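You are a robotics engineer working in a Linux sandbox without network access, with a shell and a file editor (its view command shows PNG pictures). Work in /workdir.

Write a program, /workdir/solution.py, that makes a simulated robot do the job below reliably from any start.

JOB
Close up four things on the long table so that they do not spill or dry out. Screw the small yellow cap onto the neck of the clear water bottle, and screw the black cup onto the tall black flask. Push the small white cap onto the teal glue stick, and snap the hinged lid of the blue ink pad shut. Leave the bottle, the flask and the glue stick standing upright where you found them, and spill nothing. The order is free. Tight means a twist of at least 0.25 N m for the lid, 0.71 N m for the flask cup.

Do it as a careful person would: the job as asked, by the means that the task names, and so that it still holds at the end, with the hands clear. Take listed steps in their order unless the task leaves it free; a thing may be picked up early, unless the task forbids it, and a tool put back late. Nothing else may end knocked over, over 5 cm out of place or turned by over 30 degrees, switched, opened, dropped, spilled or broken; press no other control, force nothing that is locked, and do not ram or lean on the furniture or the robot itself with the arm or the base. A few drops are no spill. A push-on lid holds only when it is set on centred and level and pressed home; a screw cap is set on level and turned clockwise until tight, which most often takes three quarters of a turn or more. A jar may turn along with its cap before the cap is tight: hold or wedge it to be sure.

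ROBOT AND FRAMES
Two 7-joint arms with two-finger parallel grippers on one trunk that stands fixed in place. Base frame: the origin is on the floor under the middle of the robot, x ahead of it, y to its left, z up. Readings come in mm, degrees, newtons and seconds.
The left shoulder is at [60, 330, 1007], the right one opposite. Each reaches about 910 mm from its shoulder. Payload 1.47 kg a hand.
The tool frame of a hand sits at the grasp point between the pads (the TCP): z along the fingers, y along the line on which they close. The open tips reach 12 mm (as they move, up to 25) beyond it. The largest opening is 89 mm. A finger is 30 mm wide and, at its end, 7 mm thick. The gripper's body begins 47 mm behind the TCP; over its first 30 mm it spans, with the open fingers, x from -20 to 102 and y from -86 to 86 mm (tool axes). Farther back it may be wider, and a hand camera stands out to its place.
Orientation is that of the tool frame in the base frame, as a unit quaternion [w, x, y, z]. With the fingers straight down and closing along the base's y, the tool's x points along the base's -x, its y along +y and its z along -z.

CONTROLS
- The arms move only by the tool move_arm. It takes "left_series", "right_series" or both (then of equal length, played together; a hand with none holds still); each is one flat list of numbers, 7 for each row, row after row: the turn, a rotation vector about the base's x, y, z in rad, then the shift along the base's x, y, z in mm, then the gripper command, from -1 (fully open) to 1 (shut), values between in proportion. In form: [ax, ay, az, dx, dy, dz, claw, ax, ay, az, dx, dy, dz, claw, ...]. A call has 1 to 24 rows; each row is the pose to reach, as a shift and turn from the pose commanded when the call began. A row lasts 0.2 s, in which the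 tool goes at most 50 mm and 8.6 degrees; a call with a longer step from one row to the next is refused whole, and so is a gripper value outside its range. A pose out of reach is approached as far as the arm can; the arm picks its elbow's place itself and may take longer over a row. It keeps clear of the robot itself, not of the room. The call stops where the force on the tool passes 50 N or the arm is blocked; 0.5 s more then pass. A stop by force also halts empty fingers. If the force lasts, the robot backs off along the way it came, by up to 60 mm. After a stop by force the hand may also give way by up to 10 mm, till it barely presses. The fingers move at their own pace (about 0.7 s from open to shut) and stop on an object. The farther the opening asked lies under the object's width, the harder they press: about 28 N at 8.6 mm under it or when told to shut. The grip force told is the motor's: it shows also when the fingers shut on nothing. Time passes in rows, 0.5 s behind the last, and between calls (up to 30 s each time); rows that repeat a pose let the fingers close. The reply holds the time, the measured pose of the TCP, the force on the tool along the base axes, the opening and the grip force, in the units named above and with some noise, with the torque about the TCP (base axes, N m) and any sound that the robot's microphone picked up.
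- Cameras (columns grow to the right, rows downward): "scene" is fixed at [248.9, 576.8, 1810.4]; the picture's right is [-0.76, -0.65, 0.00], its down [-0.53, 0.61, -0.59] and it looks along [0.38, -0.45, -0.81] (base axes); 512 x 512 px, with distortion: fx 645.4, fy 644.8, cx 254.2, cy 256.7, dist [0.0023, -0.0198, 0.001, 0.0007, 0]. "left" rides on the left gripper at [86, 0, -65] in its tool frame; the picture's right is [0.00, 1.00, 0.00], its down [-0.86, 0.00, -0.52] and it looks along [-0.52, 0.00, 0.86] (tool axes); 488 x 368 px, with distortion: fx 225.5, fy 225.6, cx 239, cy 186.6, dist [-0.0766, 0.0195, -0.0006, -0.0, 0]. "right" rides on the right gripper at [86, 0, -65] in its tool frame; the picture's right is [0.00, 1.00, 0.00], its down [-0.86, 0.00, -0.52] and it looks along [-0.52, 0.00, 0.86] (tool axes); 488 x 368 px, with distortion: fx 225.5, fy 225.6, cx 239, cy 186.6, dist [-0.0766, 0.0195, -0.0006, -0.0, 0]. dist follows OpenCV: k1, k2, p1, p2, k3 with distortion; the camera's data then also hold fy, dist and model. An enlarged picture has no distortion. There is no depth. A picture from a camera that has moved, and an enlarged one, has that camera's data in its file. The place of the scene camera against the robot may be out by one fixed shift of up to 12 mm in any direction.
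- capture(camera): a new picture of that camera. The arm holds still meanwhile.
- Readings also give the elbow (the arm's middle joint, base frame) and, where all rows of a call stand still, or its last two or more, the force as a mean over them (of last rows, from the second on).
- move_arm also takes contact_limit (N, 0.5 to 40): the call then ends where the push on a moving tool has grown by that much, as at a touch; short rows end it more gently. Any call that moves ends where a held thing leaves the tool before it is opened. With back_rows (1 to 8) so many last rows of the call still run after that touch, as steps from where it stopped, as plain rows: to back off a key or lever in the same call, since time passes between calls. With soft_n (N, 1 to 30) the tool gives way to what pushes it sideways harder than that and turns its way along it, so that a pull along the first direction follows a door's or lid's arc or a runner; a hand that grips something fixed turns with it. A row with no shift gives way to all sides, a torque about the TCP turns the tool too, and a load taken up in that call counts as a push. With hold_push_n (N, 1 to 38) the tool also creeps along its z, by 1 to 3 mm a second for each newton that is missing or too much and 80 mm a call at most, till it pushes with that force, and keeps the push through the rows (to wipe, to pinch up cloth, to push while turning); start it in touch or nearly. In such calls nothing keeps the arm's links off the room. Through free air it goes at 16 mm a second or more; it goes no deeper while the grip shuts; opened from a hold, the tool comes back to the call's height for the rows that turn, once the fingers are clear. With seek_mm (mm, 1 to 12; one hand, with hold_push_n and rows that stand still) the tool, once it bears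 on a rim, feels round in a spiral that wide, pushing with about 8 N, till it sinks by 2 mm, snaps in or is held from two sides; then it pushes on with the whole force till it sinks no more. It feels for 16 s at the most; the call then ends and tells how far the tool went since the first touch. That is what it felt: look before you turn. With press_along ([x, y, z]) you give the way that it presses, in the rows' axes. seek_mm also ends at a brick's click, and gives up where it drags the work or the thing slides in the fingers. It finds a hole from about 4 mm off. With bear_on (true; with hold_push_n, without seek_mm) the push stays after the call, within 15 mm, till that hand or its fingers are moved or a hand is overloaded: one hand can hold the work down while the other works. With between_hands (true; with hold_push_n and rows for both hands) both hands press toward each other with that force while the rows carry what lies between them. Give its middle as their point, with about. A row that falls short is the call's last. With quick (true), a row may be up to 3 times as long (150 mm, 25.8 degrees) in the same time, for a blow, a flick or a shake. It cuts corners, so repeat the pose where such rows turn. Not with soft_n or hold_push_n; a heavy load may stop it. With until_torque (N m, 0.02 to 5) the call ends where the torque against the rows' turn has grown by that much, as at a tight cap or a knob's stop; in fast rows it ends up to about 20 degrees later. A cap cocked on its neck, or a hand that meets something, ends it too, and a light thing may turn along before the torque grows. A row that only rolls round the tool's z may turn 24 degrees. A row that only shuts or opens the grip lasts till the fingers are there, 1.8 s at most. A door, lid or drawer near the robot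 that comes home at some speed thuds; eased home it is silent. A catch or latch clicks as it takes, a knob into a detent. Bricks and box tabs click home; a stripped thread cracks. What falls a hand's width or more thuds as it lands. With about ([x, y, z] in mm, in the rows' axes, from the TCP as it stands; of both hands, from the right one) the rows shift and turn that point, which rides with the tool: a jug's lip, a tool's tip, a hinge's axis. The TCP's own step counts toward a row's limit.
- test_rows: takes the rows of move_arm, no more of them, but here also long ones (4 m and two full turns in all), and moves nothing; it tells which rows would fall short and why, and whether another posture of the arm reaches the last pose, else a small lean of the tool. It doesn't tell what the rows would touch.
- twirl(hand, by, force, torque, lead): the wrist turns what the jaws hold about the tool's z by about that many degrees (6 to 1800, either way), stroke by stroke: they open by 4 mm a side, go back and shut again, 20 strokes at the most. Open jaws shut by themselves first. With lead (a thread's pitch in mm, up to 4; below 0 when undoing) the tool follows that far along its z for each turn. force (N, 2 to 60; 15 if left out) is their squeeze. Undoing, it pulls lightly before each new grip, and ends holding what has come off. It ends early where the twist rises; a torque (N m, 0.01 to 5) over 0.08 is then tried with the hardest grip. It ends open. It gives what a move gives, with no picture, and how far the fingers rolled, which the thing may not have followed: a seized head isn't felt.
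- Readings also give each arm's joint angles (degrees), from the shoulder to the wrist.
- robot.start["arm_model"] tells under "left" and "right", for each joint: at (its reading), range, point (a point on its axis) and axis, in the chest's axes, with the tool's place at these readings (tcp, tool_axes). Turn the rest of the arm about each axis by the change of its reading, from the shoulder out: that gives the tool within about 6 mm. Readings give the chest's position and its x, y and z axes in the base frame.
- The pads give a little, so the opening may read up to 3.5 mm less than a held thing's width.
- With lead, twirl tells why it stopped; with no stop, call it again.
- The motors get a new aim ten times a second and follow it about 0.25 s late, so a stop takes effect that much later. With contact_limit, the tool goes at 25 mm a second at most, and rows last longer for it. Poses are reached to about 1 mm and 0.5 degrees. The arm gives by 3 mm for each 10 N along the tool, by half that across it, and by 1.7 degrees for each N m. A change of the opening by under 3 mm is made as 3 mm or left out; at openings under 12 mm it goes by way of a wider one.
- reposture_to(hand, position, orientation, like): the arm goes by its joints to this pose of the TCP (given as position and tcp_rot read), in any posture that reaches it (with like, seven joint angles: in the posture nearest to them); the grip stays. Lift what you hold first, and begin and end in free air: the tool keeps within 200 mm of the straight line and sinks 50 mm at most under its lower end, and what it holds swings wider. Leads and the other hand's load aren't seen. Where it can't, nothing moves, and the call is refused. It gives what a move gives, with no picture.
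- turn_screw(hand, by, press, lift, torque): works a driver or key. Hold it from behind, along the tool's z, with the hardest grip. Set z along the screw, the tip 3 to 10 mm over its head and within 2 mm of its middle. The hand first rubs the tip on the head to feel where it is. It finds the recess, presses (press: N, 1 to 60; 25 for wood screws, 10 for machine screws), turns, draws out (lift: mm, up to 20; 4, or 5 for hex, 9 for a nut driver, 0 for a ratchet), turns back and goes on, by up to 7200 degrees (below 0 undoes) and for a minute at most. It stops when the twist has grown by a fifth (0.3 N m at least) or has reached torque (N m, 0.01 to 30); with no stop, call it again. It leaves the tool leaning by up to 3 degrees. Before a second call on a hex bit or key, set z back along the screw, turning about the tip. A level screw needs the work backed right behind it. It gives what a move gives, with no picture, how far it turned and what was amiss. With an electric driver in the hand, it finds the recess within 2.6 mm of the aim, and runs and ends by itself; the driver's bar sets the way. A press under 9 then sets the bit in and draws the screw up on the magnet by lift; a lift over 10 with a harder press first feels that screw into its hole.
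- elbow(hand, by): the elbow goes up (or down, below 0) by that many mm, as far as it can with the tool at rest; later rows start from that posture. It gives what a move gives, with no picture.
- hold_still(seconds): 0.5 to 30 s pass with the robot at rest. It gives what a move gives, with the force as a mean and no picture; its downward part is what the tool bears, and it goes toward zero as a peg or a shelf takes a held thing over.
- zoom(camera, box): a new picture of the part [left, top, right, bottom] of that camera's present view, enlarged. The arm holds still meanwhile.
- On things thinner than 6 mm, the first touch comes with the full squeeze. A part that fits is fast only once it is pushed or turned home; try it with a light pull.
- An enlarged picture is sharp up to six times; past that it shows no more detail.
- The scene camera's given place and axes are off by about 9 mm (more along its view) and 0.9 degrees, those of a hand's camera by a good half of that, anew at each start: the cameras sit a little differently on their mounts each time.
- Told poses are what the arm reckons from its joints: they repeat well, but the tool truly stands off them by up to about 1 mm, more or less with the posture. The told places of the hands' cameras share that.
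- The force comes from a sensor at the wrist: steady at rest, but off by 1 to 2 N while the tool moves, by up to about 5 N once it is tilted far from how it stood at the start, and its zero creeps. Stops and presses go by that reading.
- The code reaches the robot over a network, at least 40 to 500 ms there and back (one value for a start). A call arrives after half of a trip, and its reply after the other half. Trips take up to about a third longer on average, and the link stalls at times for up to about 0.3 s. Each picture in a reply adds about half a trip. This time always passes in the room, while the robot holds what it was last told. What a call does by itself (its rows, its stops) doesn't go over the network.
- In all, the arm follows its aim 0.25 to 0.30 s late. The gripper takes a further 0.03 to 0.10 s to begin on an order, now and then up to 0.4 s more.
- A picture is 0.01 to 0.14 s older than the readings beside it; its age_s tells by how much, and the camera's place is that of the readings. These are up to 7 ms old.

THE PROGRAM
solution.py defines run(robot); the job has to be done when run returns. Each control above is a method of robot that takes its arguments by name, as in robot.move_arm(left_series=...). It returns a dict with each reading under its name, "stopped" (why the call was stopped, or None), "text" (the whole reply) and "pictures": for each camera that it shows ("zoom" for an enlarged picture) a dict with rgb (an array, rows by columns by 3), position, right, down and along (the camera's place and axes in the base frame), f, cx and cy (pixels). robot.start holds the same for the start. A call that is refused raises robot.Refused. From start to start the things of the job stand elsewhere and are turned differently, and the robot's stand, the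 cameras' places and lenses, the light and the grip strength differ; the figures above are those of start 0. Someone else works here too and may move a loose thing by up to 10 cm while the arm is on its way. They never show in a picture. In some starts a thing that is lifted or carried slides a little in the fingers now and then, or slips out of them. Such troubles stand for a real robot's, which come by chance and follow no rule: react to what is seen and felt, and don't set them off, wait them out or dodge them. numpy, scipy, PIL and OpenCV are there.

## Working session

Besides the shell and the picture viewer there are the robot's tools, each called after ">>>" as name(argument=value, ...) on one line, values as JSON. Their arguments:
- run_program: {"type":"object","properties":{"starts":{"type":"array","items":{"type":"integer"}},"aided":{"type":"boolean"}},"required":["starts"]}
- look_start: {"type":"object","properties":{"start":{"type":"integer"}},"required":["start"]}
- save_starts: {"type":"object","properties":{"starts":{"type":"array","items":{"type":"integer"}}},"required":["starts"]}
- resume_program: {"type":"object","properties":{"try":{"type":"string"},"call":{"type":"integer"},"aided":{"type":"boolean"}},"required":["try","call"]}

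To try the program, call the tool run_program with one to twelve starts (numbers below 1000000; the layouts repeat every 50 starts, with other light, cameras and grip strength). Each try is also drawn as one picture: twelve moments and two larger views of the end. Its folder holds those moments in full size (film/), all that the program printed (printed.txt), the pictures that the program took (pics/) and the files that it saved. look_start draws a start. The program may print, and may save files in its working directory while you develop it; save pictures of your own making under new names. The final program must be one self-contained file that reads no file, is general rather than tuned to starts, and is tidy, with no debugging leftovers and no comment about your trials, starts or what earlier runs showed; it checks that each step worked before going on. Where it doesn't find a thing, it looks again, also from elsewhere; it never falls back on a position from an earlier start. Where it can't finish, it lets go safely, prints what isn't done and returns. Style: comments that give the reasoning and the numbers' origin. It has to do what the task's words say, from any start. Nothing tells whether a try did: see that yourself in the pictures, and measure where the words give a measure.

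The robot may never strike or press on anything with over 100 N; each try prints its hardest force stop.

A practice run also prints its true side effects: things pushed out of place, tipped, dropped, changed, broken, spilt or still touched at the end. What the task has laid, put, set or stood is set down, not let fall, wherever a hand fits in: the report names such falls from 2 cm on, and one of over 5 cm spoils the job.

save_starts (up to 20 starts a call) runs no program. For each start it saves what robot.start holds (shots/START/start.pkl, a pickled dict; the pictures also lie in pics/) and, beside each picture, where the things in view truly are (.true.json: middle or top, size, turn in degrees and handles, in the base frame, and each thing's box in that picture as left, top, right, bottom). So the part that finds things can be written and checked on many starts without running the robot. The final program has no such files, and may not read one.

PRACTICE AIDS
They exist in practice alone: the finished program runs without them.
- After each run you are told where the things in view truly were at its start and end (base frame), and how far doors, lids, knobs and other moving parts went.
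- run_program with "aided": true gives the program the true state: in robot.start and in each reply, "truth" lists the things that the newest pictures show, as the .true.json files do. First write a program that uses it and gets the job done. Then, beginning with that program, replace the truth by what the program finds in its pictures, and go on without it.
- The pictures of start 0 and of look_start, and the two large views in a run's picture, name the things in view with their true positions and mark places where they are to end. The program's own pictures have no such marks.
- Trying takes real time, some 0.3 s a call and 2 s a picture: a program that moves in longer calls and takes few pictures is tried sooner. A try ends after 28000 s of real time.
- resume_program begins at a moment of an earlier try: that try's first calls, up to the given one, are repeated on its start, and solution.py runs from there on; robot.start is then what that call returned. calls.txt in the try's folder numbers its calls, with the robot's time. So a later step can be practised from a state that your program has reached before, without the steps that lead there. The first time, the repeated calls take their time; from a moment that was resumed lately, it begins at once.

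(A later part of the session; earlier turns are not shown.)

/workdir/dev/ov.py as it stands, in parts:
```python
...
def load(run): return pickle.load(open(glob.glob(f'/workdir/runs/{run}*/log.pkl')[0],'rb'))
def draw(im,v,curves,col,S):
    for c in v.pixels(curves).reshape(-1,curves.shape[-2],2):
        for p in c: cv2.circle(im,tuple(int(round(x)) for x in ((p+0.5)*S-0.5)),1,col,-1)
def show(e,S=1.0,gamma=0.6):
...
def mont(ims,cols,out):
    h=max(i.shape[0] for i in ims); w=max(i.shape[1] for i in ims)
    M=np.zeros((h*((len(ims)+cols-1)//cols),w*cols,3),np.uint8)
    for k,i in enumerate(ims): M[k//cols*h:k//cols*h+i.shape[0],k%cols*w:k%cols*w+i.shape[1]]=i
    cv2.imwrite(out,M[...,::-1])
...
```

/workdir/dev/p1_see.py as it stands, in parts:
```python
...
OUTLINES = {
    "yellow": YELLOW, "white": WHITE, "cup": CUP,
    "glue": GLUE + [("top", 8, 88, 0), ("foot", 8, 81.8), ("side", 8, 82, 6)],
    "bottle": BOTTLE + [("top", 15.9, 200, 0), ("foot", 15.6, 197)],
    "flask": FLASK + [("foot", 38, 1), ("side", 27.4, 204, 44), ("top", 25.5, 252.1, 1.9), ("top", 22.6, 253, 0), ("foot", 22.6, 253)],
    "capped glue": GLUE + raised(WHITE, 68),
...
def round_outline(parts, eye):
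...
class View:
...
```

```bash
cd /workdir; cat dev/p4_do.py
```

```text
Step = namedtuple("Step", "cost name action plan")
WORDS = {"pad": "ink pad", "glue": "glue stick", "bottle": "water bottle", "flask": "flask",
         "yellow": "yellow cap", "white": "white cap", "cup": "black cup"}


class Job(Planner):
    def __init__(self, robot):
        super().__init__([Arm(robot, hand) for hand in HANDS])
        self.robot, self.home, self.troubles = robot, {}, dict.fromkeys(WORDS, 0)
        self.way_back, self.tried = None, []

    def park(self, arm):
        ahead = np.mean([place[0] for place in self.found.values()] or 600)
        pose = np.array([np.clip(ahead - 200, 340, 460), 390 * arm.side, 1230, -15 * arm.side, 38, 0.0])
        if not arm.parked:
            arm.swing(pose, arm.postures([pose])[0])
            arm.parked = True

    def glances(self):
        yield [arm.view() for arm in self.arms]
        for x, y, z, yaw, tilt in ((400, 110, 1230, 0, 35), (540, 330, 1180, 0, 35)):
            views = []
            for arm in self.arms:
                parked = arm.pose
                arm.go(np.array([x, y * arm.side, z, yaw, tilt, 0]))
                views.append(arm.view())
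                arm.go(parked)
            yield views

    def survey(self, views=()):
        views, last = list(views), self.place
        loose = [cap.name for vessel, cap in CAPS.items() if vessel not in self.capped]
        for more in self.glances():
            views += more
            self.place, sure = {}, True
            for name in ["pad", *CAPS, *loose]:
                taken = [(place, BULK[name][0][0] + (25 if other == "pad" else BULK[other][0][0] - 8))
                         for other, place in self.place.items()]
                place, quality = search(self.shape(name), views, taken, last.get(name))
                same = name in last and np.linalg.norm(place[:2] - last[name][:2]) < 8
                if quality > 0.6 * FOUND[name]:
                    self.place[name] = last[name] if same else place
                sure &= name in self.place and (same or quality > FOUND[name] and len(views) >= 4)
            if sure:
                break
        self.found = {**self.place, **self.found}

    def locate(self, arm, name, shape, span=14):
        place = self.place[name]
        weights = (0.2, 0, 3) if "bottle top" in shape else (1, 2, 2)
        for _ in range(2):
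            around = place + [(a * span, b * span, 0) for a in (1, -1) for b in (1, -1)]
            view = arm.view(outline(shape, around, arm.eye))
            before = place
            place, quality = climb(lambda trials, blur: view.match(outline(shape, trials, view.eye), blur, weights),
                                   before, [span, span, 20 * (name == "pad")])
            if quality > 0.2 and np.linalg.norm((place - before)[:2]) < 0.7 * span:
                self.place[name] = place
                return view
        raise Trouble(f"the {WORDS[name]} is not where it was")

    def enter(self, plan, opening):
        arm = plan.arm
        self.tried.append(plan.chain[0])
        arm.swing(plan.chain[0], plan.joints[0])
        arm.parked = False
        arm.grip(opening)
        arm.check(plan.chain[1:])
        arm.go(plan.chain[1])

    def withdraw(self, arm):
        if arm.parked:
            return
        if arm.at[2] < HIGH - 10:
            arm.move(backed(arm.pose, 110 if arm.angles[1] > 60 else 70), 20)
        arm.go(arm.above(arm.pose, HIGH + 30 * (arm.angles[1] > 60)), within=10)
        arm.grip(OPEN)
        self.park(arm)

    def close_on(self, arm, name, width):
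        arm.grip(0)
        if abs(arm.gap - width) > 3.5:
            gap = arm.gap
            arm.grip(min(OPEN, max(gap, width) + 22))
            raise Trouble(f"the fingers shut to {gap:.0f} mm on the {WORDS[name]}, not {width:.0f}")

    def take(self, plan, name):
        arm, shape = plan.arm, self.shape(name)
        grip = GRIPS[shape]
        self.enter(plan, grip.opening)
        self.locate(arm, name, shape + " top" if name in CAPS else shape)
        pose = np.r_[self.place[name][:2], plan.chain[2][2:]]
        arm.go(backed(pose, 45), 20, within=1)
        arm.go(pose, 10, within=0.8, contact_limit=8)
        self.close_on(arm, name, grip.width)
        arm.load = name

    def touch_down(self, arm, depth, limit=3):
        return arm.move(shifted(arm.pose, -depth * UP), 2.5, contact_limit=limit)

    def let_go(self, arm):
        arm.grip(GRIPS[self.shape(arm.load)].opening)
        arm.load = None

    def shift(self, plan, name):
        arm = plan.arm
        self.take(plan, name)
        self.home.setdefault(name, self.place[name])
        lifted = plan.chain[3:-3]
        arm.go(np.r_[arm.at[:2], lifted[0][2:]], 4)
        for pose in lifted[1:]:
            arm.go(pose, 12)
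        self.place[name] = np.r_[arm.at[:2], 0]
        if not self.touch_down(arm, arm.at[2] - plan.chain[2][2] + 6):
            raise Trouble(f"the {WORDS[name]} did not meet the table")
        self.let_go(arm)
        if np.linalg.norm(self.place[name] - self.home[name]) < 15:
            del self.home[name]

    def in_hand(self, arm, name, foot, upright):
        parts, middle = OUTLINES[name], arm.at + arm.axes @ foot
        curves = middle + round_outline(parts, (arm.eye - middle)[None])
        view = arm.view(np.array([curves + 9 * d for d in np.r_[np.eye(3), -np.eye(3)]]))

        def score(trials, blur):
            frames = turn(trials[:, 3:] * (0, 1, 0)) @ upright
            curves = round_outline(parts, np.einsum("ni,nij->nj", arm.mount[0] - trials[:, :3], frames))
            points = trials[:, None, None, :3] + curves @ np.swapaxes(frames, 1, 2)[:, None]
            strayed = np.abs(trials - np.r_[foot, 0]) @ (0.005, 0, 0.012, 0.006)
            return view.match(view.tcp + points @ view.tool.T, blur) - np.minimum(strayed, 0.08)

        near, wide = (climb(score, np.r_[foot, 0], span, 6000) for span in ([2, 0, 2, 4], [8, 0, 8, 16]))
        best, _ = max(near, wide, key=lambda found: found[1])
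        return best[:3], best[3]

    def cross(self, arm, goal, name):
        balls = np.r_[hand_balls(GRIPS[name].width), [[0, 0, GRIPS[name].height - 15, BULK[name][0][0] + 12]]]
        for level in (goal[2], goal[2] + 50, goal[2] + 100, HIGH):
            chain = [arm.pose, arm.above(arm.pose, level), arm.above(goal, level), goal]
            if clearance(np.array(chain[1:3]), balls, self.posts(name)) > 12:
                break
        arm.check(chain[1:])
        for pose in chain[1:]:
            arm.go(pose, 25)

    def feel_in(self, arm, pose, cap, foot):
        depth = cap.rim + 4 - cap.seated
        for _ in range(4):
            arm.go(pose, 5, within=0.5)
            if not self.touch_down(arm, depth + 5):
                return False
            if pose[2] - arm.at[2] > depth - 2.5:
                return True
            arm.nudge(-4.5 * UP)
            pressed = arm.feel()
            arm.nudge(7 * UP)
            force, torque = pressed - arm.feel()
            caught = np.cross(UP, 1000 * torque - np.cross(arm.axes @ foot, force))
            arm.go(np.r_[arm.at[:2], pose[2:]], 5)
            pose = shifted(pose, cap.step * unit(caught))
        return False

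    def set_on(self, fetch, vessel):
        arm, cap = fetch.pick.arm, CAPS[vessel]
        self.take(fetch.pick, cap.name)
        self.way_back = [fetch.pick.chain[1], shifted(arm.pose, 12 * UP)]
        foot, upright = (on_table(self.place[cap.name]) - arm.at) @ arm.axes * (1, 0, 1), arm.axes.T
        arm.go(self.way_back[1], 4)
        arm.go(self.way_back[0], 20)
        _, look, over, _, _ = fetch.put.chain
        self.cross(arm, look, cap.name)
        for _ in range(2):
            self.locate(arm, vessel, vessel if vessel == "glue" else vessel + " top")
            held, lean = self.in_hand(arm, cap.name, foot, upright)
            pose = over + (0, 0, 0, 0, lean * (abs(lean) > 2), 0)
            pose[:3] = on_table(self.place[vessel], cap.rim + 4) - orientation(pose) @ held
            arm.go(shifted(pose, 11 * UP), 15)
            if self.feel_in(arm, pose, cap, held):
                self.capped.add(vessel)
                del self.place[cap.name]
                return arm.at + arm.axes @ held
            arm.go(np.r_[arm.at[:2], pose[2] + 11, pose[3:]], 8)
            arm.go(look, 20)
        raise Trouble(f"the {WORDS[cap.name]} does not go onto the {WORDS[vessel]}")

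    def press(self, arm, rest, force):
        start = arm.at[2]
        for _ in range(20):
            arm.nudge(-2.5 * UP)
            reached, lowest = arm.force[2] - rest, arm.at[2]
            snapped = "snap" in arm.reply.get("heard", "")
            if snapped or reached > force or start - lowest > 8:
                break
        arm.nudge(max(reached, 0) / 1.5 * UP)
        return lowest if snapped or reached > force else np.inf

    def close_glue(self, fetch, name):
        arm = fetch.pick.arm
        self.set_on(fetch, "glue")
        pressed = self.press(arm, arm.force[2], 28) < np.inf
        self.let_go(arm)
        self.place["glue"] = np.r_[arm.at[:2], 0]
        arm.go(backed(arm.pose, 70), 10)
        self.locate(arm, "glue", "capped glue")
        if not pressed:
            raise Trouble("the white cap did not snap home")
        self.shut.add("glue")

    def close_pad(self, plan, name):
        arm, before = plan.arm, self.place["pad"]
        self.enter(plan, 0)
        self.locate(arm, "pad", self.shape("pad"))
        spin = turn((self.place["pad"] - before) * UP)
        chain = [np.r_[on_table(self.place["pad"]) + spin @ (pose[:3] - on_table(before)), pose[3:]]
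                 for pose in plan.chain]
        arm.go(chain[2], 20)
        for pose in chain[3:-2]:
            arm.go(pose, 8, contact_limit=10)
        self.capped.add("pad")
        rest = arm.force[2]
        self.touch_down(arm, 20, 5)
        high = self.press(arm, rest, 18) - chain[-2][2]
        if high > 1:
            raise Trouble("the lid of the ink pad is not pressed home")
        arm.go(chain[-1], 15)
        self.locate(arm, "pad", "shut pad")
        self.shut.add("pad")

    def steady(self, plan, vessel):
        arm, before = plan.arm, self.place[vessel]
        self.enter(plan, OPEN)
        self.locate(arm, vessel, vessel + " side")
        ahead = outward(plan.chain[2])
        farther = (self.place[vessel] - before) @ ahead
        if not -8 < farther < 22:
            raise Trouble(f"the {WORDS[vessel]} is not where it was")
        self.place[vessel] = self.place[vessel] - farther * ahead
        pose = shifted(plan.chain[2], self.place[vessel] - before)
        arm.go(backed(pose, 60), 20, within=1)
        arm.go(pose, 10, within=0.8, contact_limit=6)
        self.close_on(arm, vessel, HOLD_WIDTH[vessel])

    def stroke(self, arm, degrees, step, push, **options):
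        poses = [turned(arm.pose, -a) for a in np.linspace(0, degrees, int(np.ceil(degrees / step)) + 1)[1:]]
        before = arm.angles[0]
        arm.follow(np.array(poses), hold_push_n=push, press_along=[0, 0, -1], **options)
        return before - arm.angles[0]

    def tighten(self, arm, vessel, foot):
        cap = CAPS[vessel]
        grip, twist = GRIPS[cap.name], 0
        for _ in range(4):
            pose = np.r_[foot + grip.height * UP, arm.bearing(foot), 0, 0]
            arm.go(pose)
            arm.go(turned(pose, 163 - arm.side * arm.joints[6]), within=0.6)
            rest = arm.feel()[1, 2]
            self.close_on(arm, cap.name, grip.width)
            arm.load, left, push = cap.name, 325, 5
            while left > 12 and twist < 0.25 * cap.aim:
                left -= self.stroke(arm, min(left, 120), 6, push, until_torque=0.3 * cap.aim)
                twist = max(abs(arm.torque[2] - rest), 0.3 * cap.aim * bool(arm.reply["stopped"]))
            for _ in range(12):
                if left < 0:
                    break
                left -= self.stroke(arm, np.clip((cap.aim - twist) / cap.stiffness / 2 + 1, 2, 10), 2, push)
                before, twist = twist, arm.torque[2] - rest
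                if twist > cap.aim:
                    break
                if twist < before + 0.02:
                    push = min(push + 5, 20)
            foot = np.r_[foot[:2], arm.at[2] - grip.height]
            self.let_go(arm)
            arm.nudge(push / 1.3 * UP)
            if twist > 1.1 * cap.tight:
                return twist, foot[2] - TABLE - cap.home
        raise Trouble(f"the {WORDS[cap.name]} does not get tight")

    def close_screw(self, plan, vessel):
        arm, cap = plan.twist.arm, CAPS[vessel]
        self.steady(plan.hold, vessel)
        if plan.fetch:
            foot = self.set_on(plan.fetch, vessel)
            self.let_go(arm)
        else:
            self.enter(plan.twist, GRIPS[cap.name].opening)
            self.locate(arm, vessel, f"capped {vessel} top")
            foot = on_table(self.place[vessel], cap.seated)
        twist, high = self.tighten(arm, vessel, foot)
        if high > 2.5:
            raise Trouble(f"the {WORDS[cap.name]} jams {high:.0f} mm too high")
        print(f"The {WORDS[cap.name]} is on the {WORDS[vessel]}, tight with {twist:.2f} N m.")
        self.shut.add(vessel)

    def put_down(self, arm):
        if arm.load and arm.gap > 10:
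            if arm.load not in CAPS and arm.load in self.place and arm.at[2] > TABLE + 70:
                self.cross(arm, self.way_back[0], arm.load)
                arm.go(self.way_back[1], 15)
            self.touch_down(arm, 125)

    def clear_away(self):
        for arm in sorted(self.arms, key=lambda arm: arm.angles[1] > 60):
            if not self.attempt(self.put_down, arm):
                self.touch_down(arm, arm.at[2] - TABLE)
            if arm.load:
                self.let_go(arm)
            elif arm.angles[1] > 60:
                arm.grip(OPEN)
            if not self.attempt(self.withdraw, arm):
                self.attempt(self.withdraw, arm)
        if not all(arm.parked for arm in self.arms):
            raise Trouble("an arm cannot get clear")

    def attempt(self, action, *arguments):
        try:
            action(*arguments)
        except (Trouble, self.robot.Refused) as trouble:
            print(f"Trouble: {trouble}")
            return False
        return True

    def wanted(self, name):
        ready = name == "pad" or name in self.capped or CAPS[name].name in self.place
        return name in self.place and ready and name not in self.shut and self.troubles[name] < 4

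    def closing(self, name):
        if not self.wanted(name):
            return None
        if name == "pad":
            plan = self.snap()
            return plan and Step(plan.cost, name, self.close_pad, plan)
        if name == "glue":
            plan = name not in self.capped and self.push_on()
            return plan and Step(plan.cost, name, self.close_glue, plan)
        here = self.screw_on(name, self.place[name])
        near = None if here and (here.cost < 130 or name in self.home) else self.bring_near(name)
        plan = cheapest([here, near])
        return plan and Step(plan.cost, name, self.close_screw if plan is here else self.shift, plan)

    def supposing(self, vessel, place, name):
        now, self.place[vessel] = self.place[vessel], place
        step = self.closing(name)
        self.place[vessel] = now
        return step.cost if step else np.inf

    def moving(self, vessel, place):
        plan = self.troubles[vessel] < 7 and self.carry(vessel, place)
        return plan and Step(plan.cost, vessel, self.shift, plan)

    def with_room(self, name):
        step = self.closing(name)
        cost = step.cost if step else np.inf
        if not self.wanted(name) or cost < 120 or step and name in HOLD_WIDTH:
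            return step
        needs = [self.place[n] for n in (name, name in CAPS and CAPS[name].name) if n in self.place]
        for vessel in HOLD_WIDTH.keys() & self.place.keys() - {name}:
            spots, gaps = self.free_spots(vessel)
            far = np.min([np.linalg.norm(spots - need, axis=1) for need in needs], 0)
            costs = 0.3 * np.linalg.norm(spots - self.place[vessel], axis=1) - np.minimum(far, 260) - np.minimum(gaps, 80)
            for spot in spread(spots, costs, 3, 80):
                aside = self.supposing(vessel, spot, name) + 70 < cost and self.moving(vessel, spot)
                if aside:
                    self.troubles[name] += 1
                    return aside
        return step

    def next_step(self):
        small = cheapest(map(self.closing, ("pad", "glue")))
        if small and small.cost < 55:
            return small
        for vessel, home in self.home.items():
            if vessel not in self.place:
                continue
            for name in sorted(("pad", *CAPS), key=lambda name: name != vessel):
                step = self.closing(name)
                slack = 100 if name in HOLD_WIDTH else 5
                if step and (name == vessel or step.cost + slack < self.supposing(vessel, home, name)):
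                    return step
        steps = itertools.chain((self.moving(vessel, home) for vessel, home in reversed(self.home.items())
                                 if vessel in self.place),
                                map(self.closing, HOLD_WIDTH), map(self.with_room, ("pad", *CAPS)))
        return next(filter(None, steps), None)

    def work(self):
        views = [view for arm in self.arms for view in arm.calibrate()]
        for arm in self.arms:
            self.park(arm)
        for _ in range(30):
            self.survey(views)
            views = []
            step = self.next_step()
            if step is None:
                return
            if not self.attempt(step.action, step.plan, step.name):
                self.troubles[step.name] += 1
                self.failed += self.tried[-1:]
            self.clear_away()


def run(robot):
    job = Job(robot)
    job.attempt(job.work)
    undone = [f"the {WORDS[name]} is not closed" for name in ("pad", *CAPS) if name not in job.shut]
    undone += [f"the {WORDS[name]} is not back in its place" for name in job.home]
    print("Not done: " + "; ".join(undone) + "." if undone else "All four are closed and in their places.")
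```

```bash
cd /workdir; for d in runs/022_*; do echo == $d; grep -E "feel|in_hand|STEP" $d/printed.txt | cut -c1-130; done | head -150; grep -h "locate" runs/022_*/printed.txt | sed -E 's/ +#[0-9]+ . locate //' | awk '{print}' | sed -E 's/ moved.*err/ err/; s/ sag.*//' | sort | awk -F' q' '{a[$1]=a[$1] " " $2} END{for(k in a) print k ":" a[k]}' | sed 's/ err//g'
```

```text
== runs/022_start11
STEP glue close_glue cost 8 l[7.0, 0.0, 0.0] l[-16.8, 0.0, 0.0] n0
  #24 in_hand white q0.43 foot[-0.2, -0.0, 33.8] d[0.2, 0.0, 0.0, 0.1] ([-1.1, -1.3, 18.6], 0)
STEP pad close_pad cost 9 l[-30.9, 18.0, 0.0] n12
STEP bottle shift cost 132 l[-1.4, 20.0, 0.0] n8
STEP bottle close_screw cost 122 r[55.9, 75.0, 180.0] l[14.5, 0.0, 0.0] l[-82.0, 0.0, 0.0] l[-22.0, 0.0, 0.0] n0
  #112 in_hand yellow q0.57 foot[-0.0, 0.0, 27.5] d[0.1, 0.0, -0.4, 0.0] ([-1.0, 0.6, 21.1], 0)
   feel [[-0.67, 0.4, 6.7], [-0.01, 0.0, -0.0]]
   feel [[-0.77, 0.03, 3.37], [0.01, -0.07, -0.01]]
STEP bottle shift cost 10 l[-1.5, 20.0, 0.0] n8
STEP flask shift cost 182 r[12.2, 20.0, 0.0] n10
STEP flask close_screw cost 172 l[-27.1, 75.0, 180.0] r[49.4, 32.0, 0.0] r[20.1, 32.0, 0.0] r[20.1, 0.0, 0.0] n0
  #246 in_hand cup q0.45 foot[-29.4, 0.0, 46.9] d[-0.2, 0.0, -0.1, -0.6] ([-12.9, 0.2, 18.2], 0)
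STEP flask shift cost 10 r[12.1, 20.0, 0.0] n8
== runs/022_start23
STEP bottle shift cost 130 l[-15.3, 20.0, 0.0] n10
STEP bottle close_screw cost 120 r[48.9, 75.0, 180.0] l[4.2, 0.0, 0.0] l[-90.8, 0.0, 0.0] l[-30.8, 0.0, 0.0] n0
  #53 in_hand yellow q0.68 foot[0.2, -0.0, 27.1] d[-0.6, 0.0, 0.4, -0.6] ([-1.2, 0.3, 20.4], 1)
STEP bottle shift cost 10 l[-22.1, 20.0, 0.0] n10
STEP flask shift cost 112 r[18.0, 32.0, 0.0] n10
STEP flask close_screw cost 97 l[-15.7, 75.0, 180.0] r[-4.4, 18.0, 0.0] r[14.0, 18.0, 0.0] r[34.0, 0.0, 0.0] n0
  #154 in_hand cup q0.44 foot[-16.9, 0.0, 52.7] d[0.2, 0.0, 0.3, 0.8] ([-8.5, -0.4, 20.4], 0)
STEP flask shift cost 22 r[18.1, 45.0, 0.0] n10
STEP pad close_pad cost 59 l[-68.0, 32.0, 90.0] n12
STEP glue close_glue cost 77 l[-22.8, 32.0, 0.0] l[-34.4, 32.0, 0.0] n0
  #266 in_hand white q0.49 foot[-17.6, -0.0, 28.3] d[-0.2, 0.0, 0.5, -0.1] ([-10.7, -0.1, 15.6], 0)
   feel [[-0.63, -0.03, 4.87], [0.06, -0.04, 0.04]]
   feel [[-0.87, 0.0, 4.6], [-0.03, -0.07, 0.04]]
== runs/022_start27
STEP glue close_glue cost 0 l[-13.0, 0.0, 0.0] l[-4.8, 0.0, 0.0] n0
  #24 in_hand white q0.41 foot[-0.4, 0.0, 33.1] d[-0.2, 0.0, 0.2, 0.1] ([-1.8, -0.7, 18.4], 0)
STEP pad close_pad cost 9 l[-31.0, 18.0, 0.0] n12
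STEP bottle shift cost 134 l[20.5, 20.0, 0.0] n10
STEP bottle close_screw cost 124 r[58.3, 75.0, 180.0] l[14.5, 0.0, 0.0] l[-78.1, 0.0, 0.0] l[-18.1, 0.0, 0.0] n0
  #117 in_hand yellow q0.63 foot[-0.1, -0.0, 27.1] d[-0.6, 0.0, 1.1, -0.9] ([-1.9, 1.4, 21.1], 0)
STEP bottle shift cost 10 l[20.4, 20.0, 0.0] n10
STEP flask shift cost 169 r[4.0, 20.0, 0.0] n10
STEP flask close_screw cost 159 l[-24.0, 75.0, 180.0] r[29.8, 32.0, 0.0] r[18.1, 32.0, 0.0] r[18.1, 0.0, 0.0] n0
  #216 in_hand cup q0.27 foot[-28.7, -0.0, 46.6] d[-5.2, 0.0, -0.5, -4.3] ([-11.5, 0.9, 18.0], 0)
   feel [[0.33, -0.17, 4.43], [-0.13, 0.09, 0.05]]
   feel [[0.43, 0.1, 4.27], [-0.19, 0.09, 0.03]]
   feel [[0.13, 0.0, 4.03], [-0.13, 0.1, 0.03]]
   feel [[0.73, -0.03, 4.07], [0.11, 0.09, 0.03]]
  #269 in_hand cup q0.29 foot[-28.7, -0.0, 46.6] d[-4.6, 0.0, -0.1, -3.4] ([-11.2, 1.6, 18.1], 0)
   feel [[0.27, 0.37, 4.3], [-0.21, 0.05, 0.01]]
   feel [[-0.1, -0.37, 4.9], [0.02, 0.22, 0.01]]
   feel [[-0.03, -0.17, 4.5], [-0.16, 0.17, 0.02]]
STEP flask shift cost 10 r[4.0, 20.0, 0.0] n8
== runs/022_start37
STEP pad close_pad cost 0 r[21.6, 0.0, 0.0] n12
STEP glue close_glue cost 20 l[-22.7, 20.0, 0.0] l[-3.4, 20.0, 0.0] n0
  #53 in_hand white q0.50 foot[-11.1, 0.0, 30.8] d[-0.3, 0.0, 0.7, 0.1] ([-6.1, 1.3, 17.4], 0)
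STEP bottle shift cost 130 l[5.0, 20.0, 0.0] n10
STEP bottle close_screw cost 120 r[51.9, 75.0, 180.0] l[4.4, 0.0, 0.0] l[-87.5, 0.0, 0.0] l[-27.5, 0.0, 0.0] n0
  #118 in_hand yellow q0.64 foot[0.1, 0.0, 26.6] d[-0.6, 0.0, 0.3, -0.6] ([1.3, 0.4, 19.9], 0)
STEP bottle shift cost 10 l[-27.5, 20.0, 0.0] n8
STEP flask shift cost 166 r[33.9, 20.0, 0.0] n10
STEP flask close_screw cost 96 l[-15.8, 75.0, 180.0] r[-1.5, 18.0, 0.0] r[13.9, 18.0, 0.0] r[33.9, 0.0, 0.0] n0
  #222 in_hand cup q0.54 foot[-17.0, -0.0, 52.3] d[-0.3, 0.0, -0.2, -1.3] ([-8.3, 0.2, 20.5], 0)
STEP flask shift cost 70 r[33.8, 20.0, 0.0] n8
== runs/022_start41
STEP pad close_pad cost 15 r[-6.1, 18.0, 0.0] n12
STEP bottle shift cost 194 l[-25.7, 20.0, 0.0] n8
STEP bottle close_screw cost 124 r[49.9, 75.0, 180.0] l[8.8, 0.0, 0.0] l[-105.7, 0.0, 0.0] l[-25.7, 0.0, 0.0] n0
  #80 in_hand yellow q0.65 foot[-0.1, 0.0, 26.3] d[-0.2, 0.0, 0.6, -0.0] ([0.8, 0.3, 20.4], 0)
STEP bottle shift cost 10 l[-21.1, 20.0, 0.0] n10
STEP flask shift cost 158 r[11.5, 20.0, 0.0] n8
STEP flask close_screw cost 149 l[-25.5, 75.0, 180.0] r[41.6, 32.0, 0.0] r[11.8, 32.0, 0.0] r[11.8, 0.0, 0.0] n0
  #194 in_hand cup q0.46 foot[-29.0, -0.0, 46.7] d[-1.6, 0.0, -1.8, -2.8] ([-11.2, 0.6, 18.3], 0)
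   feel [[1.13, 0.13, 4.57], [0.09, 0.18, 0.01]]
   feel [[0.67, 0.1, 4.1], [-0.09, 0.1, 0.04]]
  #246 in_hand cup q0.50 foot[-29.0, -0.0, 46.7] d[0.1, 0.0, -0.7, -0.9] ([-11.4, 0.4, 18.4], 0)
STEP flask shift cost 16 r[11.6, 32.0, 0.0] n8
STEP flask shift cost 66 r[30.2, 45.0, 0.0] n10
STEP glue close_glue cost 62 r[40.8, 45.0, 0.0] r[18.0, 45.0, 0.0] n0
  #348 in_hand white q0.53 foot[-23.2, -0.0, 22.9] d[0.8, 0.0, -0.7, 0.2] ([-12.7, -0.0, 12.6], 0)
STEP flask shift cost 22 r[30.2, 45.0, 0.0] n10
== runs/022_start43
STEP pad close_pad cost 39 l[-31.0, 18.0, 90.0] n12
STEP bottle shift cost 132 l[-6.6, 20.0, 0.0] n8
STEP bottle close_screw cost 122 r[55.9, 75.0, 180.0] l[14.7, 0.0, 0.0] l[-81.9, 0.0, 0.0] l[-21.9, 0.0, 0.0] n0
  #79 in_hand yellow q0.67 foot[0.2, -0.0, 27.1] d[-0.8, 0.0, 1.4, -1.5] ([-0.7, -0.2, 20.4], 0)
STEP bottle shift cost 16 l[-6.9, 32.0, 0.0] n8
STEP flask shift cost 147 l[-30.7, 20.0, 0.0] n10
STEP flask close_screw cost 77 l[-29.5, 75.0, 180.0] r[-5.3, 0.0, 0.0] r[-4.0, 0.0, 0.0] r[16.0, 0.0, 0.0] n0
  #174 in_hand cup q0.51 foot[-1.0, 0.0, 55.4] d[0.0, 0.0, 0.5, -0.0] ([-1.1, -0.0, 22.3], 0)
STEP flask shift cost 70 r[22.1, 20.0, 0.0] n10
STEP glue close_glue cost 66 r[46.3, 20.0, 0.0] r[-2.5, 20.0, 0.0] n0
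  #281 in_hand white q0.42 foot[-11.5, 0.0, 31.5] d[-0.2, 0.0, 0.0, 0.0] ([-6.1, -0.2, 18.6], 0)
== runs/022_start45
STEP pad close_pad cost 9 r[23.8, 18.0, 0.0] n12
STEP bottle close_screw cost 129 r[29.3, 75.0, 180.0] l[8.8, 0.0, 0.0] l[-109.2, 0.0, 0.0] l[-9.2, 0.0, 0.0] n0
  #61 in_hand yellow q0.54 foot[0.3, -0.0, 27.4] d[-1.2, 0.0, 0.4, -2.2] ([0.8, 1.0, 20.9], 0)
STEP flask shift cost 112 r[5.2, 20.0, 0.0] n10
STEP flask close_screw cost 102 l[-27.3, 75.0, 180.0] r[-37.8, 0.0, 0.0] r[15.0, 0.0, 0.0] r[15.0, 0.0, 0.0] n0
  #139 in_hand cup q0.49 foot[-0.7, 0.0, 55.5] d[1.1, 0.0, -0.3, -0.1] ([0.0, 0.5, 22.3], 0)
STEP flask shift cost 10 r[5.2, 20.0, 0.0] n8
STEP bottle shift cost 76 r[44.4, 32.0, 0.0] n8
STEP glue close_glue cost 0 l[-16.6, 0.0, 0.0] l[-2.5, 0.0, 0.0] n0
  #241 in_hand white q0.34 foot[0.3, -0.0, 33.3] d[-0.3, 0.0, 0.0, 0.1] ([-1.1, 1.1, 18.6], 1)
STEP bottle shift cost 76 l[-43.4, 32.0, 0.0] n8
== runs/022_start8
STEP glue close_glue cost 20 l[-18.1, 20.0, 0.0] l[-1.0, 20.0, 0.0] n0
  #24 in_hand white q0.34 foot[-11.5, -0.0, 31.3] d[0.6, 0.0, -0.3, 0.4] ([-5.4, -0.7, 17.6], 0)
STEP pad close_pad cost 39 l[-34.7, 18.0, 90.0] n12
STEP bottle shift cost 131 l[7.3, 20.0, 0.0] n10
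STEP bottle close_screw cost 121 r[53.2, 75.0, 180.0] l[9.5, 0.0, 0.0] l[-85.7, 0.0, 0.0] l[-25.7, 0.0, 0.0] n0
  #117 in_hand yellow q0.53 foot[0.3, 0.0, 26.5] d[-0.0, 0.0, -0.7, -0.0] ([-0.6, -0.9, 19.6], 0)
STEP bottle shift cost 10 l[24.7, 20.0, 0.0] n8
STEP flask shift cost 160 r[18.0, 20.0, 0.0] n10
STEP flask close_screw cost 151 l[-26.4, 75.0, 180.0] r[22.9, 32.0, 0.0] r[12.2, 32.0, 0.0] r[12.2, 0.0, 0.0] n0
  #211 in_hand cup q0.50 foot[-29.3, -0.0, 46.6] d[-0.6, 0.0, -0.1, -1.2] ([-11.5, 1.0, 19.1], 0)
STEP flask shift cost 10 r[18.1, 20.0, 0.0] n10
shut pad: 0.62[1.2, -0.1] 0.70[0.9, 3.4] 0.71[-0.6, -0.3] 0.71[0.3, -0.8] 0.81[-0.0, 0.2] 0.81[0.4, -0.1] 0.83[0.5, -0.6] 0.84[-0.1, -0.5]
flask side: 0.47[1.2, -1.7] 0.47[6.3, -1.6] 0.52[-1.9, 0.6] 0.53[8.3, -7.1] 0.55[0.2, 1.2] 0.55[0.3, 1.5] 0.58[1.0, 1.3] 0.62[-0.7, 0.3]
pad: 0.35[7.5, -0.2] 0.36[2.3, 2.6] 0.42[0.1, 0.4] 0.47[-1.7, 6.0] 0.48[0.9, -0.6] 0.48[1.5, -0.5] 0.49[-0.0, -0.0] 0.50[0.5, -0.2]
bottle top: 0.65[0.8, -0.4] 0.66[0.2, -1.3] 0.69[-0.6, -0.6] 0.69[0.8, 0.9] 0.69[2.1, -1.2] 0.71[-0.6, -1.0] 0.71[0.8, 1.0] 0.72[0.3, 1.4] 0.73[0.6, -0.6] 0.75[0.2, 1.2] 0.76[1.3, -0.7] 0.78[-0.1, -1.0] 0.78[-0.4, 1.8] 0.78[1.1, -0.6] 0.84[2.1, 0.5]
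yellow: 0.76[2.9, 1.2] 0.80[1.1, 1.1] 0.80[2.3, -1.2] 0.81[1.0, -0.8] 0.82[0.7, 1.0] 0.82[1.5, 0.5] 0.84[-0.4, -0.8] 0.84[0.9, -1.6]
white: 0.65[-0.4, -1.0] 0.70[0.2, 1.4] 0.71[0.0, -0.1] 0.72[1.5, -1.3] 0.73[0.5, -1.5] 0.74[0.1, -0.8] 0.76[1.5, 0.4] 0.77[0.6, -0.9]
capped flask top: 0.44[1.8, 0.4] 0.52[-0.0, -0.5] 0.52[0.2, 0.3] 0.52[0.7, 0.8] 0.53[0.7, 0.6] 0.54[2.5, 0.9] 0.59[-0.1, 0.2] 0.60[-0.2, 1.5] 0.65[0.1, 0.0] 0.65[0.2, -0.2]
flask top: 0.57[2.2, -0.5] 0.58[0.7, 0.8] 0.59[-0.2, 0.6] 0.59[-0.3, 1.6] 0.59[1.9, -0.3] 0.60[-0.5, 1.5] 0.60[0.1, 0.2] 0.61[-0.1, 0.5] 0.61[-0.5, 0.1] 0.61[0.9, -0.5] 0.63[0.5, 0.3] 0.63[2.2, 0.2] 0.65[-0.1, 1.9] 0.65[-0.4, 0.6] 0.65[1.0, 1.0] 0.66[0.0, -0.1] 0.66[0.0, -0.2] 0.66[0.8, 0.5]
capped glue: 0.67[-0.2, -0.7] 0.68[-1.2, -0.8] 0.70[0.3, 1.3] 0.70[0.5, -0.2] 0.74[1.0, 1.2] 0.74[1.8, -1.1] 0.77[0.0, -0.7] 0.77[1.1, -0.2]
glue: 0.74[-0.0, 0.2] 0.76[-0.7, -0.6] 0.76[0.6, -0.9] 0.79[-0.4, -0.6] 0.80[0.2, -1.4] 0.80[1.6, -1.2] 0.81[1.3, -0.1] 0.83[0.2, 1.1]
cup: 0.45[-0.1, -0.6] 0.46[-0.5, 0.5] 0.47[-0.1, 0.1] 0.49[2.5, -0.6] 0.50[0.0, 1.9] 0.50[1.4, 0.9] 0.51[0.4, 0.6] 0.62[1.6, -0.2]
capped bottle top: 0.64[1.9, 1.1] 0.67[0.5, 0.9] 0.70[0.4, 0.5] 0.75[0.7, -0.4] 0.76[0.1, -1.6] 0.76[1.3, 1.4] 0.76[1.6, -1.0] 0.77[-0.6, -0.5] 0.78[0.3, 0.8]
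bottle side: 0.32[8.8, 8.6] 0.37[5.7, 8.3] 0.40[-0.7, 0.6] 0.49[-0.0, 1.1] 0.50[-0.1, 0.1] 0.50[-0.7, -0.2] 0.53[0.6, -0.3] 0.54[0.3, 0.3]
```

```bash
cd /workdir; cat /tmp/p1.txt | cut -c1-110 | head -90; cat dev/t_plan.py; pgrep -af python
```

```text
0glue P17 G32 b> B124 b< f> F73 f< 14s 
1cup P0 G0 b> B120 b< F112 9s 
2yellow P0 b> B120 b< F117 G62 14s 
3white P9 G32 b> B124 b< f> F73 f< 16s 
4pad P0 G0 b> B128 b< f> F125 f< 15s 
5flask P9 G40 B124 42s   FAIL
6cup P9 G40 b> B122 b< f> F77 f< 28s 
7glue P15 G16 b> B123 b< f> F73 f< 27s 
8yellow G20 P39 b> B121 b< f> F137 f< 28s 
9flask P0 G20 b> B120 b< 29s   FAIL
10pad P16 G32 b> B124 b< f> F82 f< 17s 
11white G4 P9 b> B122 b< f> F177 f< 13s 
12yellow G0 b> B123 P90 b< f> F76 f< 19s 
13flask P0 G20 b> B120 b< F81 6s 
14flask P9 G45 b> B124 b< F77 7s 
15glue P0 G20 b> B121 b< f> F73 f< 10s 
16cup P0 G20 b> B120 b< f> F81 f< 12s 
17flask P36 G20 b> B121 b< 40s   FAIL
18yellow P9 G50 b> B124 b< f> F104 f< 16s 
19cup P9 G34 b> B124 b< f> F95 f< 14s 
20yellow G20 P52 b> B121 b< f> F85 f< 17s 
21bottle G8 P34 B128 F109 6s 
22yellow P17 G20 b> B120 b< F117 8s 
23glue P18 G50 b> B120 b< f> F96 f< 16s 
24yellow G0 P11 B162 F84 12s 
25white G0 P14 B124 f> F77 f< 8s 
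26cup P0 G12 b> B120 b< f> F90 f< 18s 
27glue G0 P9 b> B122 b< f> F177 f< 19s 
28flask P9 G13 b> B122 b< 48s   FAIL
29white P9 G38 b> B124 b< f> F73 f< 14s 
30yellow P21 G27 B120 f> F73 f< 6s 
31pad G0 P6 b> B128 b< f> F97 f< 16s 
32white P50 G20 b> B120 b< f> F77 f< 15s 
33cup P0 G20 b> B120 b< f> F83 f< 14s 
34white P0 G0 b> B128 b< f> F77 f< 15s 
35yellow P9 G41 b> B124 b< f> F73 f< 13s 
36white P9 G24 b> B124 b< f> F77 f< 13s 
37bottle P0 G20 f>L45 F96 f<L45 84s   FAIL
38cup P9 G20 b> B124 b< f> F98 f< 16s 
39cup P12 G26 b> B124 b< f> F73 f< 14s 
40bottle P0 G20 b> B120 b< f> F77 f< 18s 
41pad P9 b>L45 B129 b< f> F78 f< G138 22s 
42bottle P0 G0 b> B120 b< f> F85 f< 13s 
43glue P39 b> B122 b< f>L45 F76 f<L45 f> G20 f< 20s 
44white G11 P16 B124 F91 5s 
45cup P9 B130 f> F73 f< b>L45 G0 b<L45 14s 
46pad G0 P9 b> B120 b< f> F77 f< 17s 
47bottle P9 G17 f> F127 f< 39s   FAIL
48yellow P15 b> B124 b< f> F105 f< G65 21s 
49yellow P9 G34 b> B120 b< f> F73 f< 12s 
50bottle P9 G32 f> F73 f< 41s   FAIL
51pad P0 G0 b> B125 b< F98 6s 
52glue P0 b> G41 B120 b< F117 8s 
53white P9 G32 b> B124 b< f> F73 f< 13s 
54yellow P0 G0 b> B128 b< f> F73 f< 10s 
55flask P9 G40 B124 25s   FAIL
56bottle P9 G13 f> F73 f< 49s   FAIL
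57glue G0 P15 b> B123 b< f> F73 f< 10s 
58yellow G20 P39 b> B121 b< f> F137 f< 15s 
59cup P18 G20 b> B120 b< f> F77 f< 12s 
60yellow P9 G32 b> B124 b< f> F73 f< 10s 
61yellow G8 P9 b> B122 b< f> F177 f< 12s 
62glue G0 b> B148 b< f> P24 F77 f< 24s 
63cup P9 G20 b> B120 b< F77 7s 
64pad P0 G41 b> B123 b< F124 10s 
65white P0 G0 b> B121 b< f> F77 f< 15s 
66pad P9 G20 b> B120 b< F119 10s 
67cup P36 G20 b> B121 b< f> F120 f< 18s 
68cup P9 G50 b> B124 b< f> F73 f< 14s 
69cup P9 G34 b> B124 b< f> F81 f< 12s 
70yellow G20 P52 b> B121 b< f> F85 f< 17s 
71yellow P34 b> B120 G66 b< F109 17s 
72flask P17 G20 b> B120 b< F113 7s 
73cup b> B120 b< f> F96 f< P59 G68 38s 
74flask P0 G0 B123 F76 2s 
75yellow G4 P14 B124 f> F77 f< 8s 
76flask P0 G12 b> B120 b< F73 7s 
77bottle G0 P9 b>L45 B122 b< f> F177 f< 17s 
78cup P9 G13 b> B122 b< f> F77 f< 11s 
79pad P9 G38 b> B128 b< f> F77 f< 12s 
80bottle P16 G22 b> B120 b< f> F73 f< 13s 
81cup G0 P46 b> B121 b< 6s   FAIL
82pad P27 G20 b> B128 b< f> F77 f< 13s 
83yellow P0 G20 b> B120 b< f> F103 f< 15s 
84bottle G0 P9 f> F77 f< 86s   FAIL
import sys,pickle,time,types; sys.path.insert(0,'dev')
exec(''.join(open(f'dev/{p}.py').read() for p in ('p1_see','p2_move','p3_job','p4_do')))
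from truth import truth
def world(s,moved):
    st=pickle.load(open(f'shots/{s%50}/start.pkl','rb')); T,_=truth(s)
    P=Job(types.SimpleNamespace(start=st)); P.place={k:np.r_[v,0] for k,v in T.items()}; P.found=dict(P.place); n=''
    if moved:
        R=np.random.default_rng(s); n=R.choice(['white','yellow','cup','glue','bottle','flask','pad'],p=[.2,.2,.2,.1,.1,.1,.1])
        while 1:
            a=R.uniform(0,7); p=P.place[n]+R.uniform(40,100)*np.array([np.cos(a),np.sin(a),0]); po=P.posts(n)
            if (np.linalg.norm(po[:,:2]-p[:2],axis=1)-po[:,2]).min()>(65 if n=='pad' else BULK[n][0][0])+15 and -110<p[0]-T['pad'][0]<220: break
        P.place[n]=p
    return P,n
for s in eval(sys.argv[1]):
    P,n=world(s,len(sys.argv)>2); t0=time.time(); o=[f'{s}{n}']
    for _ in range(16):
        st=P.next_step()
        if not st: break
        a=st.action.__name__; n=st.name
        if a=='shift':
            c=st.plan.chain; P.home.setdefault(n,P.place[n]); P.place[n]=np.r_[c[-3][:2],0]; back=np.linalg.norm(P.place[n]-P.home[n])<15
            if back: del P.home[n]
            lift=c[3][2]-c[2][2]; o.append(f"{n[0]}{'<' if back else '>'}{'' if lift<20 else f'L{lift:.0f}'}")
        else:
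            P.shut.add(n); P.capped.add(n); o.append(f'{n.upper()[0]}{st.cost:.0f}')
            if n in CAPS: del P.place[CAPS[n].name]
    print(' '.join(o),f'{time.time()-t0:.0f}s','' if len(P.shut)==4 and not P.home else '  FAIL',flush=True)
```

```bash
cd /workdir; kill 4014; cat dev/ov.py; sed -n '/close_screw cost 159/,/tight with/p' runs/022_start27/printed.txt | cut -c1-170
```

```text
# overlay of truth outline (green) and fit (red) on logged locate pictures:  ov.py run out n1 n2 ...
import sys,pickle,glob,numpy as np,cv2
exec(open('/workdir/dev/p1_see.py').read())
def load(run): return pickle.load(open(glob.glob(f'/workdir/runs/{run}*/log.pkl')[0],'rb'))
def draw(im,v,curves,col,S):
    for c in v.pixels(curves).reshape(-1,curves.shape[-2],2):
        for p in c: cv2.circle(im,tuple(int(round(x)) for x in ((p+0.5)*S-0.5)),1,col,-1)
def show(e,S=1.0,gamma=0.6):
    v=View(e['pic'],e['mount']); im=e['pic']['rgb'].astype(float)/255; im=(im/np.percentile(im,99.5)).clip(0,1)**gamma
    im=cv2.resize((im*255).astype(np.uint8),None,fx=S,fy=S,interpolation=cv2.INTER_CUBIC)
    t=e['tag']
    if t and t[0]=='locate':
        _,name,shape,p0=t
        w=(0.2,0,3) if 'bottle top' in shape else (1,2,2)
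        b,q=climb(lambda tr,bl:v.match(outline(shape,tr,v.eye),bl,w),p0,[14,14,20*(name=='pad')])
        draw(im,v,outline(shape,b[None],v.eye),(255,0,0),S)
        txt=f"{e['n']} {shape} q{q:.2f}"
        if name in e['true']:
            tp=np.r_[e['true'][name]['centre'][:2],0.]
            draw(im,v,outline(shape,tp[None],v.eye),(0,255,0),S); txt+=f" err{np.round(b-tp,1)[:2]}"
        cv2.putText(im,txt,(4,14),0,0.45,(255,255,0),1)
    return im
def mont(ims,cols,out):
    h=max(i.shape[0] for i in ims); w=max(i.shape[1] for i in ims)
    M=np.zeros((h*((len(ims)+cols-1)//cols),w*cols,3),np.uint8)
    for k,i in enumerate(ims): M[k//cols*h:k//cols*h+i.shape[0],k%cols*w:k%cols*w+i.shape[1]]=i
    cv2.imwrite(out,M[...,::-1])
if __name__=='__main__':
    L=load(sys.argv[1]); ns=[int(a) for a in sys.argv[3:]]
    ims=[show(e) for e in L if e['n'] in ns]; print([i.shape for i in ims])
    mont(ims,3,sys.argv[2])
STEP flask close_screw cost 159 l[-24.0, 75.0, 180.0] r[29.8, 32.0, 0.0] r[18.1, 32.0, 0.0] r[18.1, 0.0, 0.0] n0
  #195 l locate flask side q0.62 moved[1.5, -2.5, 0.0] err[-0.7, 0.3] sag[1.5, -0.2, -1.2]
  #199 grip flask gap 74.1 f27.7 F[0.1, 0.3, 0.3]
  #204 r locate cup q0.50 moved[0.0, 0.9, 0.0] err[0.0, 1.9] sag[0.6, 0.9, -0.1]
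  #208 grip cup gap 73.6 f27.5 F[0.5, 0.1, 0.1]
  #215 r locate flask top q0.59 moved[2.5, 0.4, 0.0] err[-0.3, 1.6] sag[0.5, 0.9, -0.2]
  #216 in_hand cup q0.27 foot[-28.7, -0.0, 46.6] d[-5.2, 0.0, -0.5, -4.3] ([-11.5, 0.9, 18.0], 0)
  #219 touch True at[650.2, -138.8, 1027.5] F[0.4, -0.5, 0.3]
   feel [[0.33, -0.17, 4.43], [-0.13, 0.09, 0.05]]
  #230 touch True at[648.1, -139.3, 1026.7] F[0.3, 0.3, 0.4]
   feel [[0.43, 0.1, 4.27], [-0.19, 0.09, 0.03]]
  #243 touch True at[648.3, -140.3, 1026.5] F[0.2, 0.3, 0.3]
   feel [[0.13, 0.0, 4.03], [-0.13, 0.1, 0.03]]
  #256 touch True at[648.3, -142.4, 1027.6] F[0.3, 0.2, 0.9]
   feel [[0.73, -0.03, 4.07], [0.11, 0.09, 0.03]]
  #268 r locate flask top q0.60 moved[-0.2, -0.1, 0.0] err[-0.5, 1.5] sag[0.5, 0.7, -0.1]
  #269 in_hand cup q0.29 foot[-28.7, -0.0, 46.6] d[-4.6, 0.0, -0.1, -3.4] ([-11.2, 1.6, 18.1], 0)
  #274 touch True at[647.9, -138.9, 1026.4] F[0.0, 0.3, 0.5]
   feel [[0.27, 0.37, 4.3], [-0.21, 0.05, 0.01]]
  #287 touch True at[647.6, -140.7, 1025.3] F[0.9, 0.2, 0.6]
   feel [[-0.1, -0.37, 4.9], [0.02, 0.22, 0.01]]
  #300 touch True at[647.0, -140.2, 1025.4] F[0.5, -0.2, 0.4]
   feel [[-0.03, -0.17, 4.5], [-0.16, 0.17, 0.02]]
  #312 touch True at[646.2, -141.1, 978.4] F[-0.6, -0.1, 0.0]
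  #320 grip cup gap 72.4 f27.6 F[0.2, 2.0, 2.1]
  #321 stroke 120->120 push5 z976.7 T0.10 F[3.5, 4.0, 4.7] j7 -41
  #322 stroke 120->120 push5 z975.2 T0.07 F[3.5, 0.7, 4.7] j7 73
  #323 stroke 85->85 push5 z973.8 T0.09 F[-0.7, 0.7, 5.5] j7 155
  #324 stroke 10->10 push5 z973.9 T0.26 F[-0.5, 0.4, 5.5] j7 164
  #334 grip cup gap 72.4 f27.7 F[0.6, 2.6, 2.5]
  #335 stroke 8->7 push5 z974.5 T0.53 F[0.2, 2.1, 5.1] j7 -149
  #336 stroke 5->4 push5 z974.4 T0.72 F[0.8, 1.9, 4.2] j7 -144
  #337 stroke 3->3 push5 z974.4 T0.86 F[0.6, 1.2, 4.6] j7 -142
  #338 stroke 2->2 push5 z974.4 T0.99 F[0.2, 1.1, 5.2] j7 -140
The black cup is on the flask, tight with 0.96 N m.
```

```bash
cd /workdir; cat > /tmp/h.py <<'E'
import sys; sys.path.insert(0,'/workdir/dev')
from ov import *
ims=[]
for run in ('022_start27','022_start41','022_start11','022_start8','022_start23','022_start45'):
    for e in load(run):
        t=e['tag']
        if t and t[0]=='held' and t[1]=='cup':
            im=show(e); v=View(e['pic'],e['mount']); _,name,foot,up=t
            c=round_outline(OUTLINES[name],((e['mount'][0]-foot)@up)[None])
            pts=foot+c@up.T
            draw(im,v,v.tcp+pts@v.tool.T,(0,255,0),1); cv2.putText(im,run,(4,14),0,0.5,(255,255,0),1); ims.append(im); break
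mont(ims,3,'/tmp/h.png')
E
python /tmp/h.py
```

```text
(no output)
```

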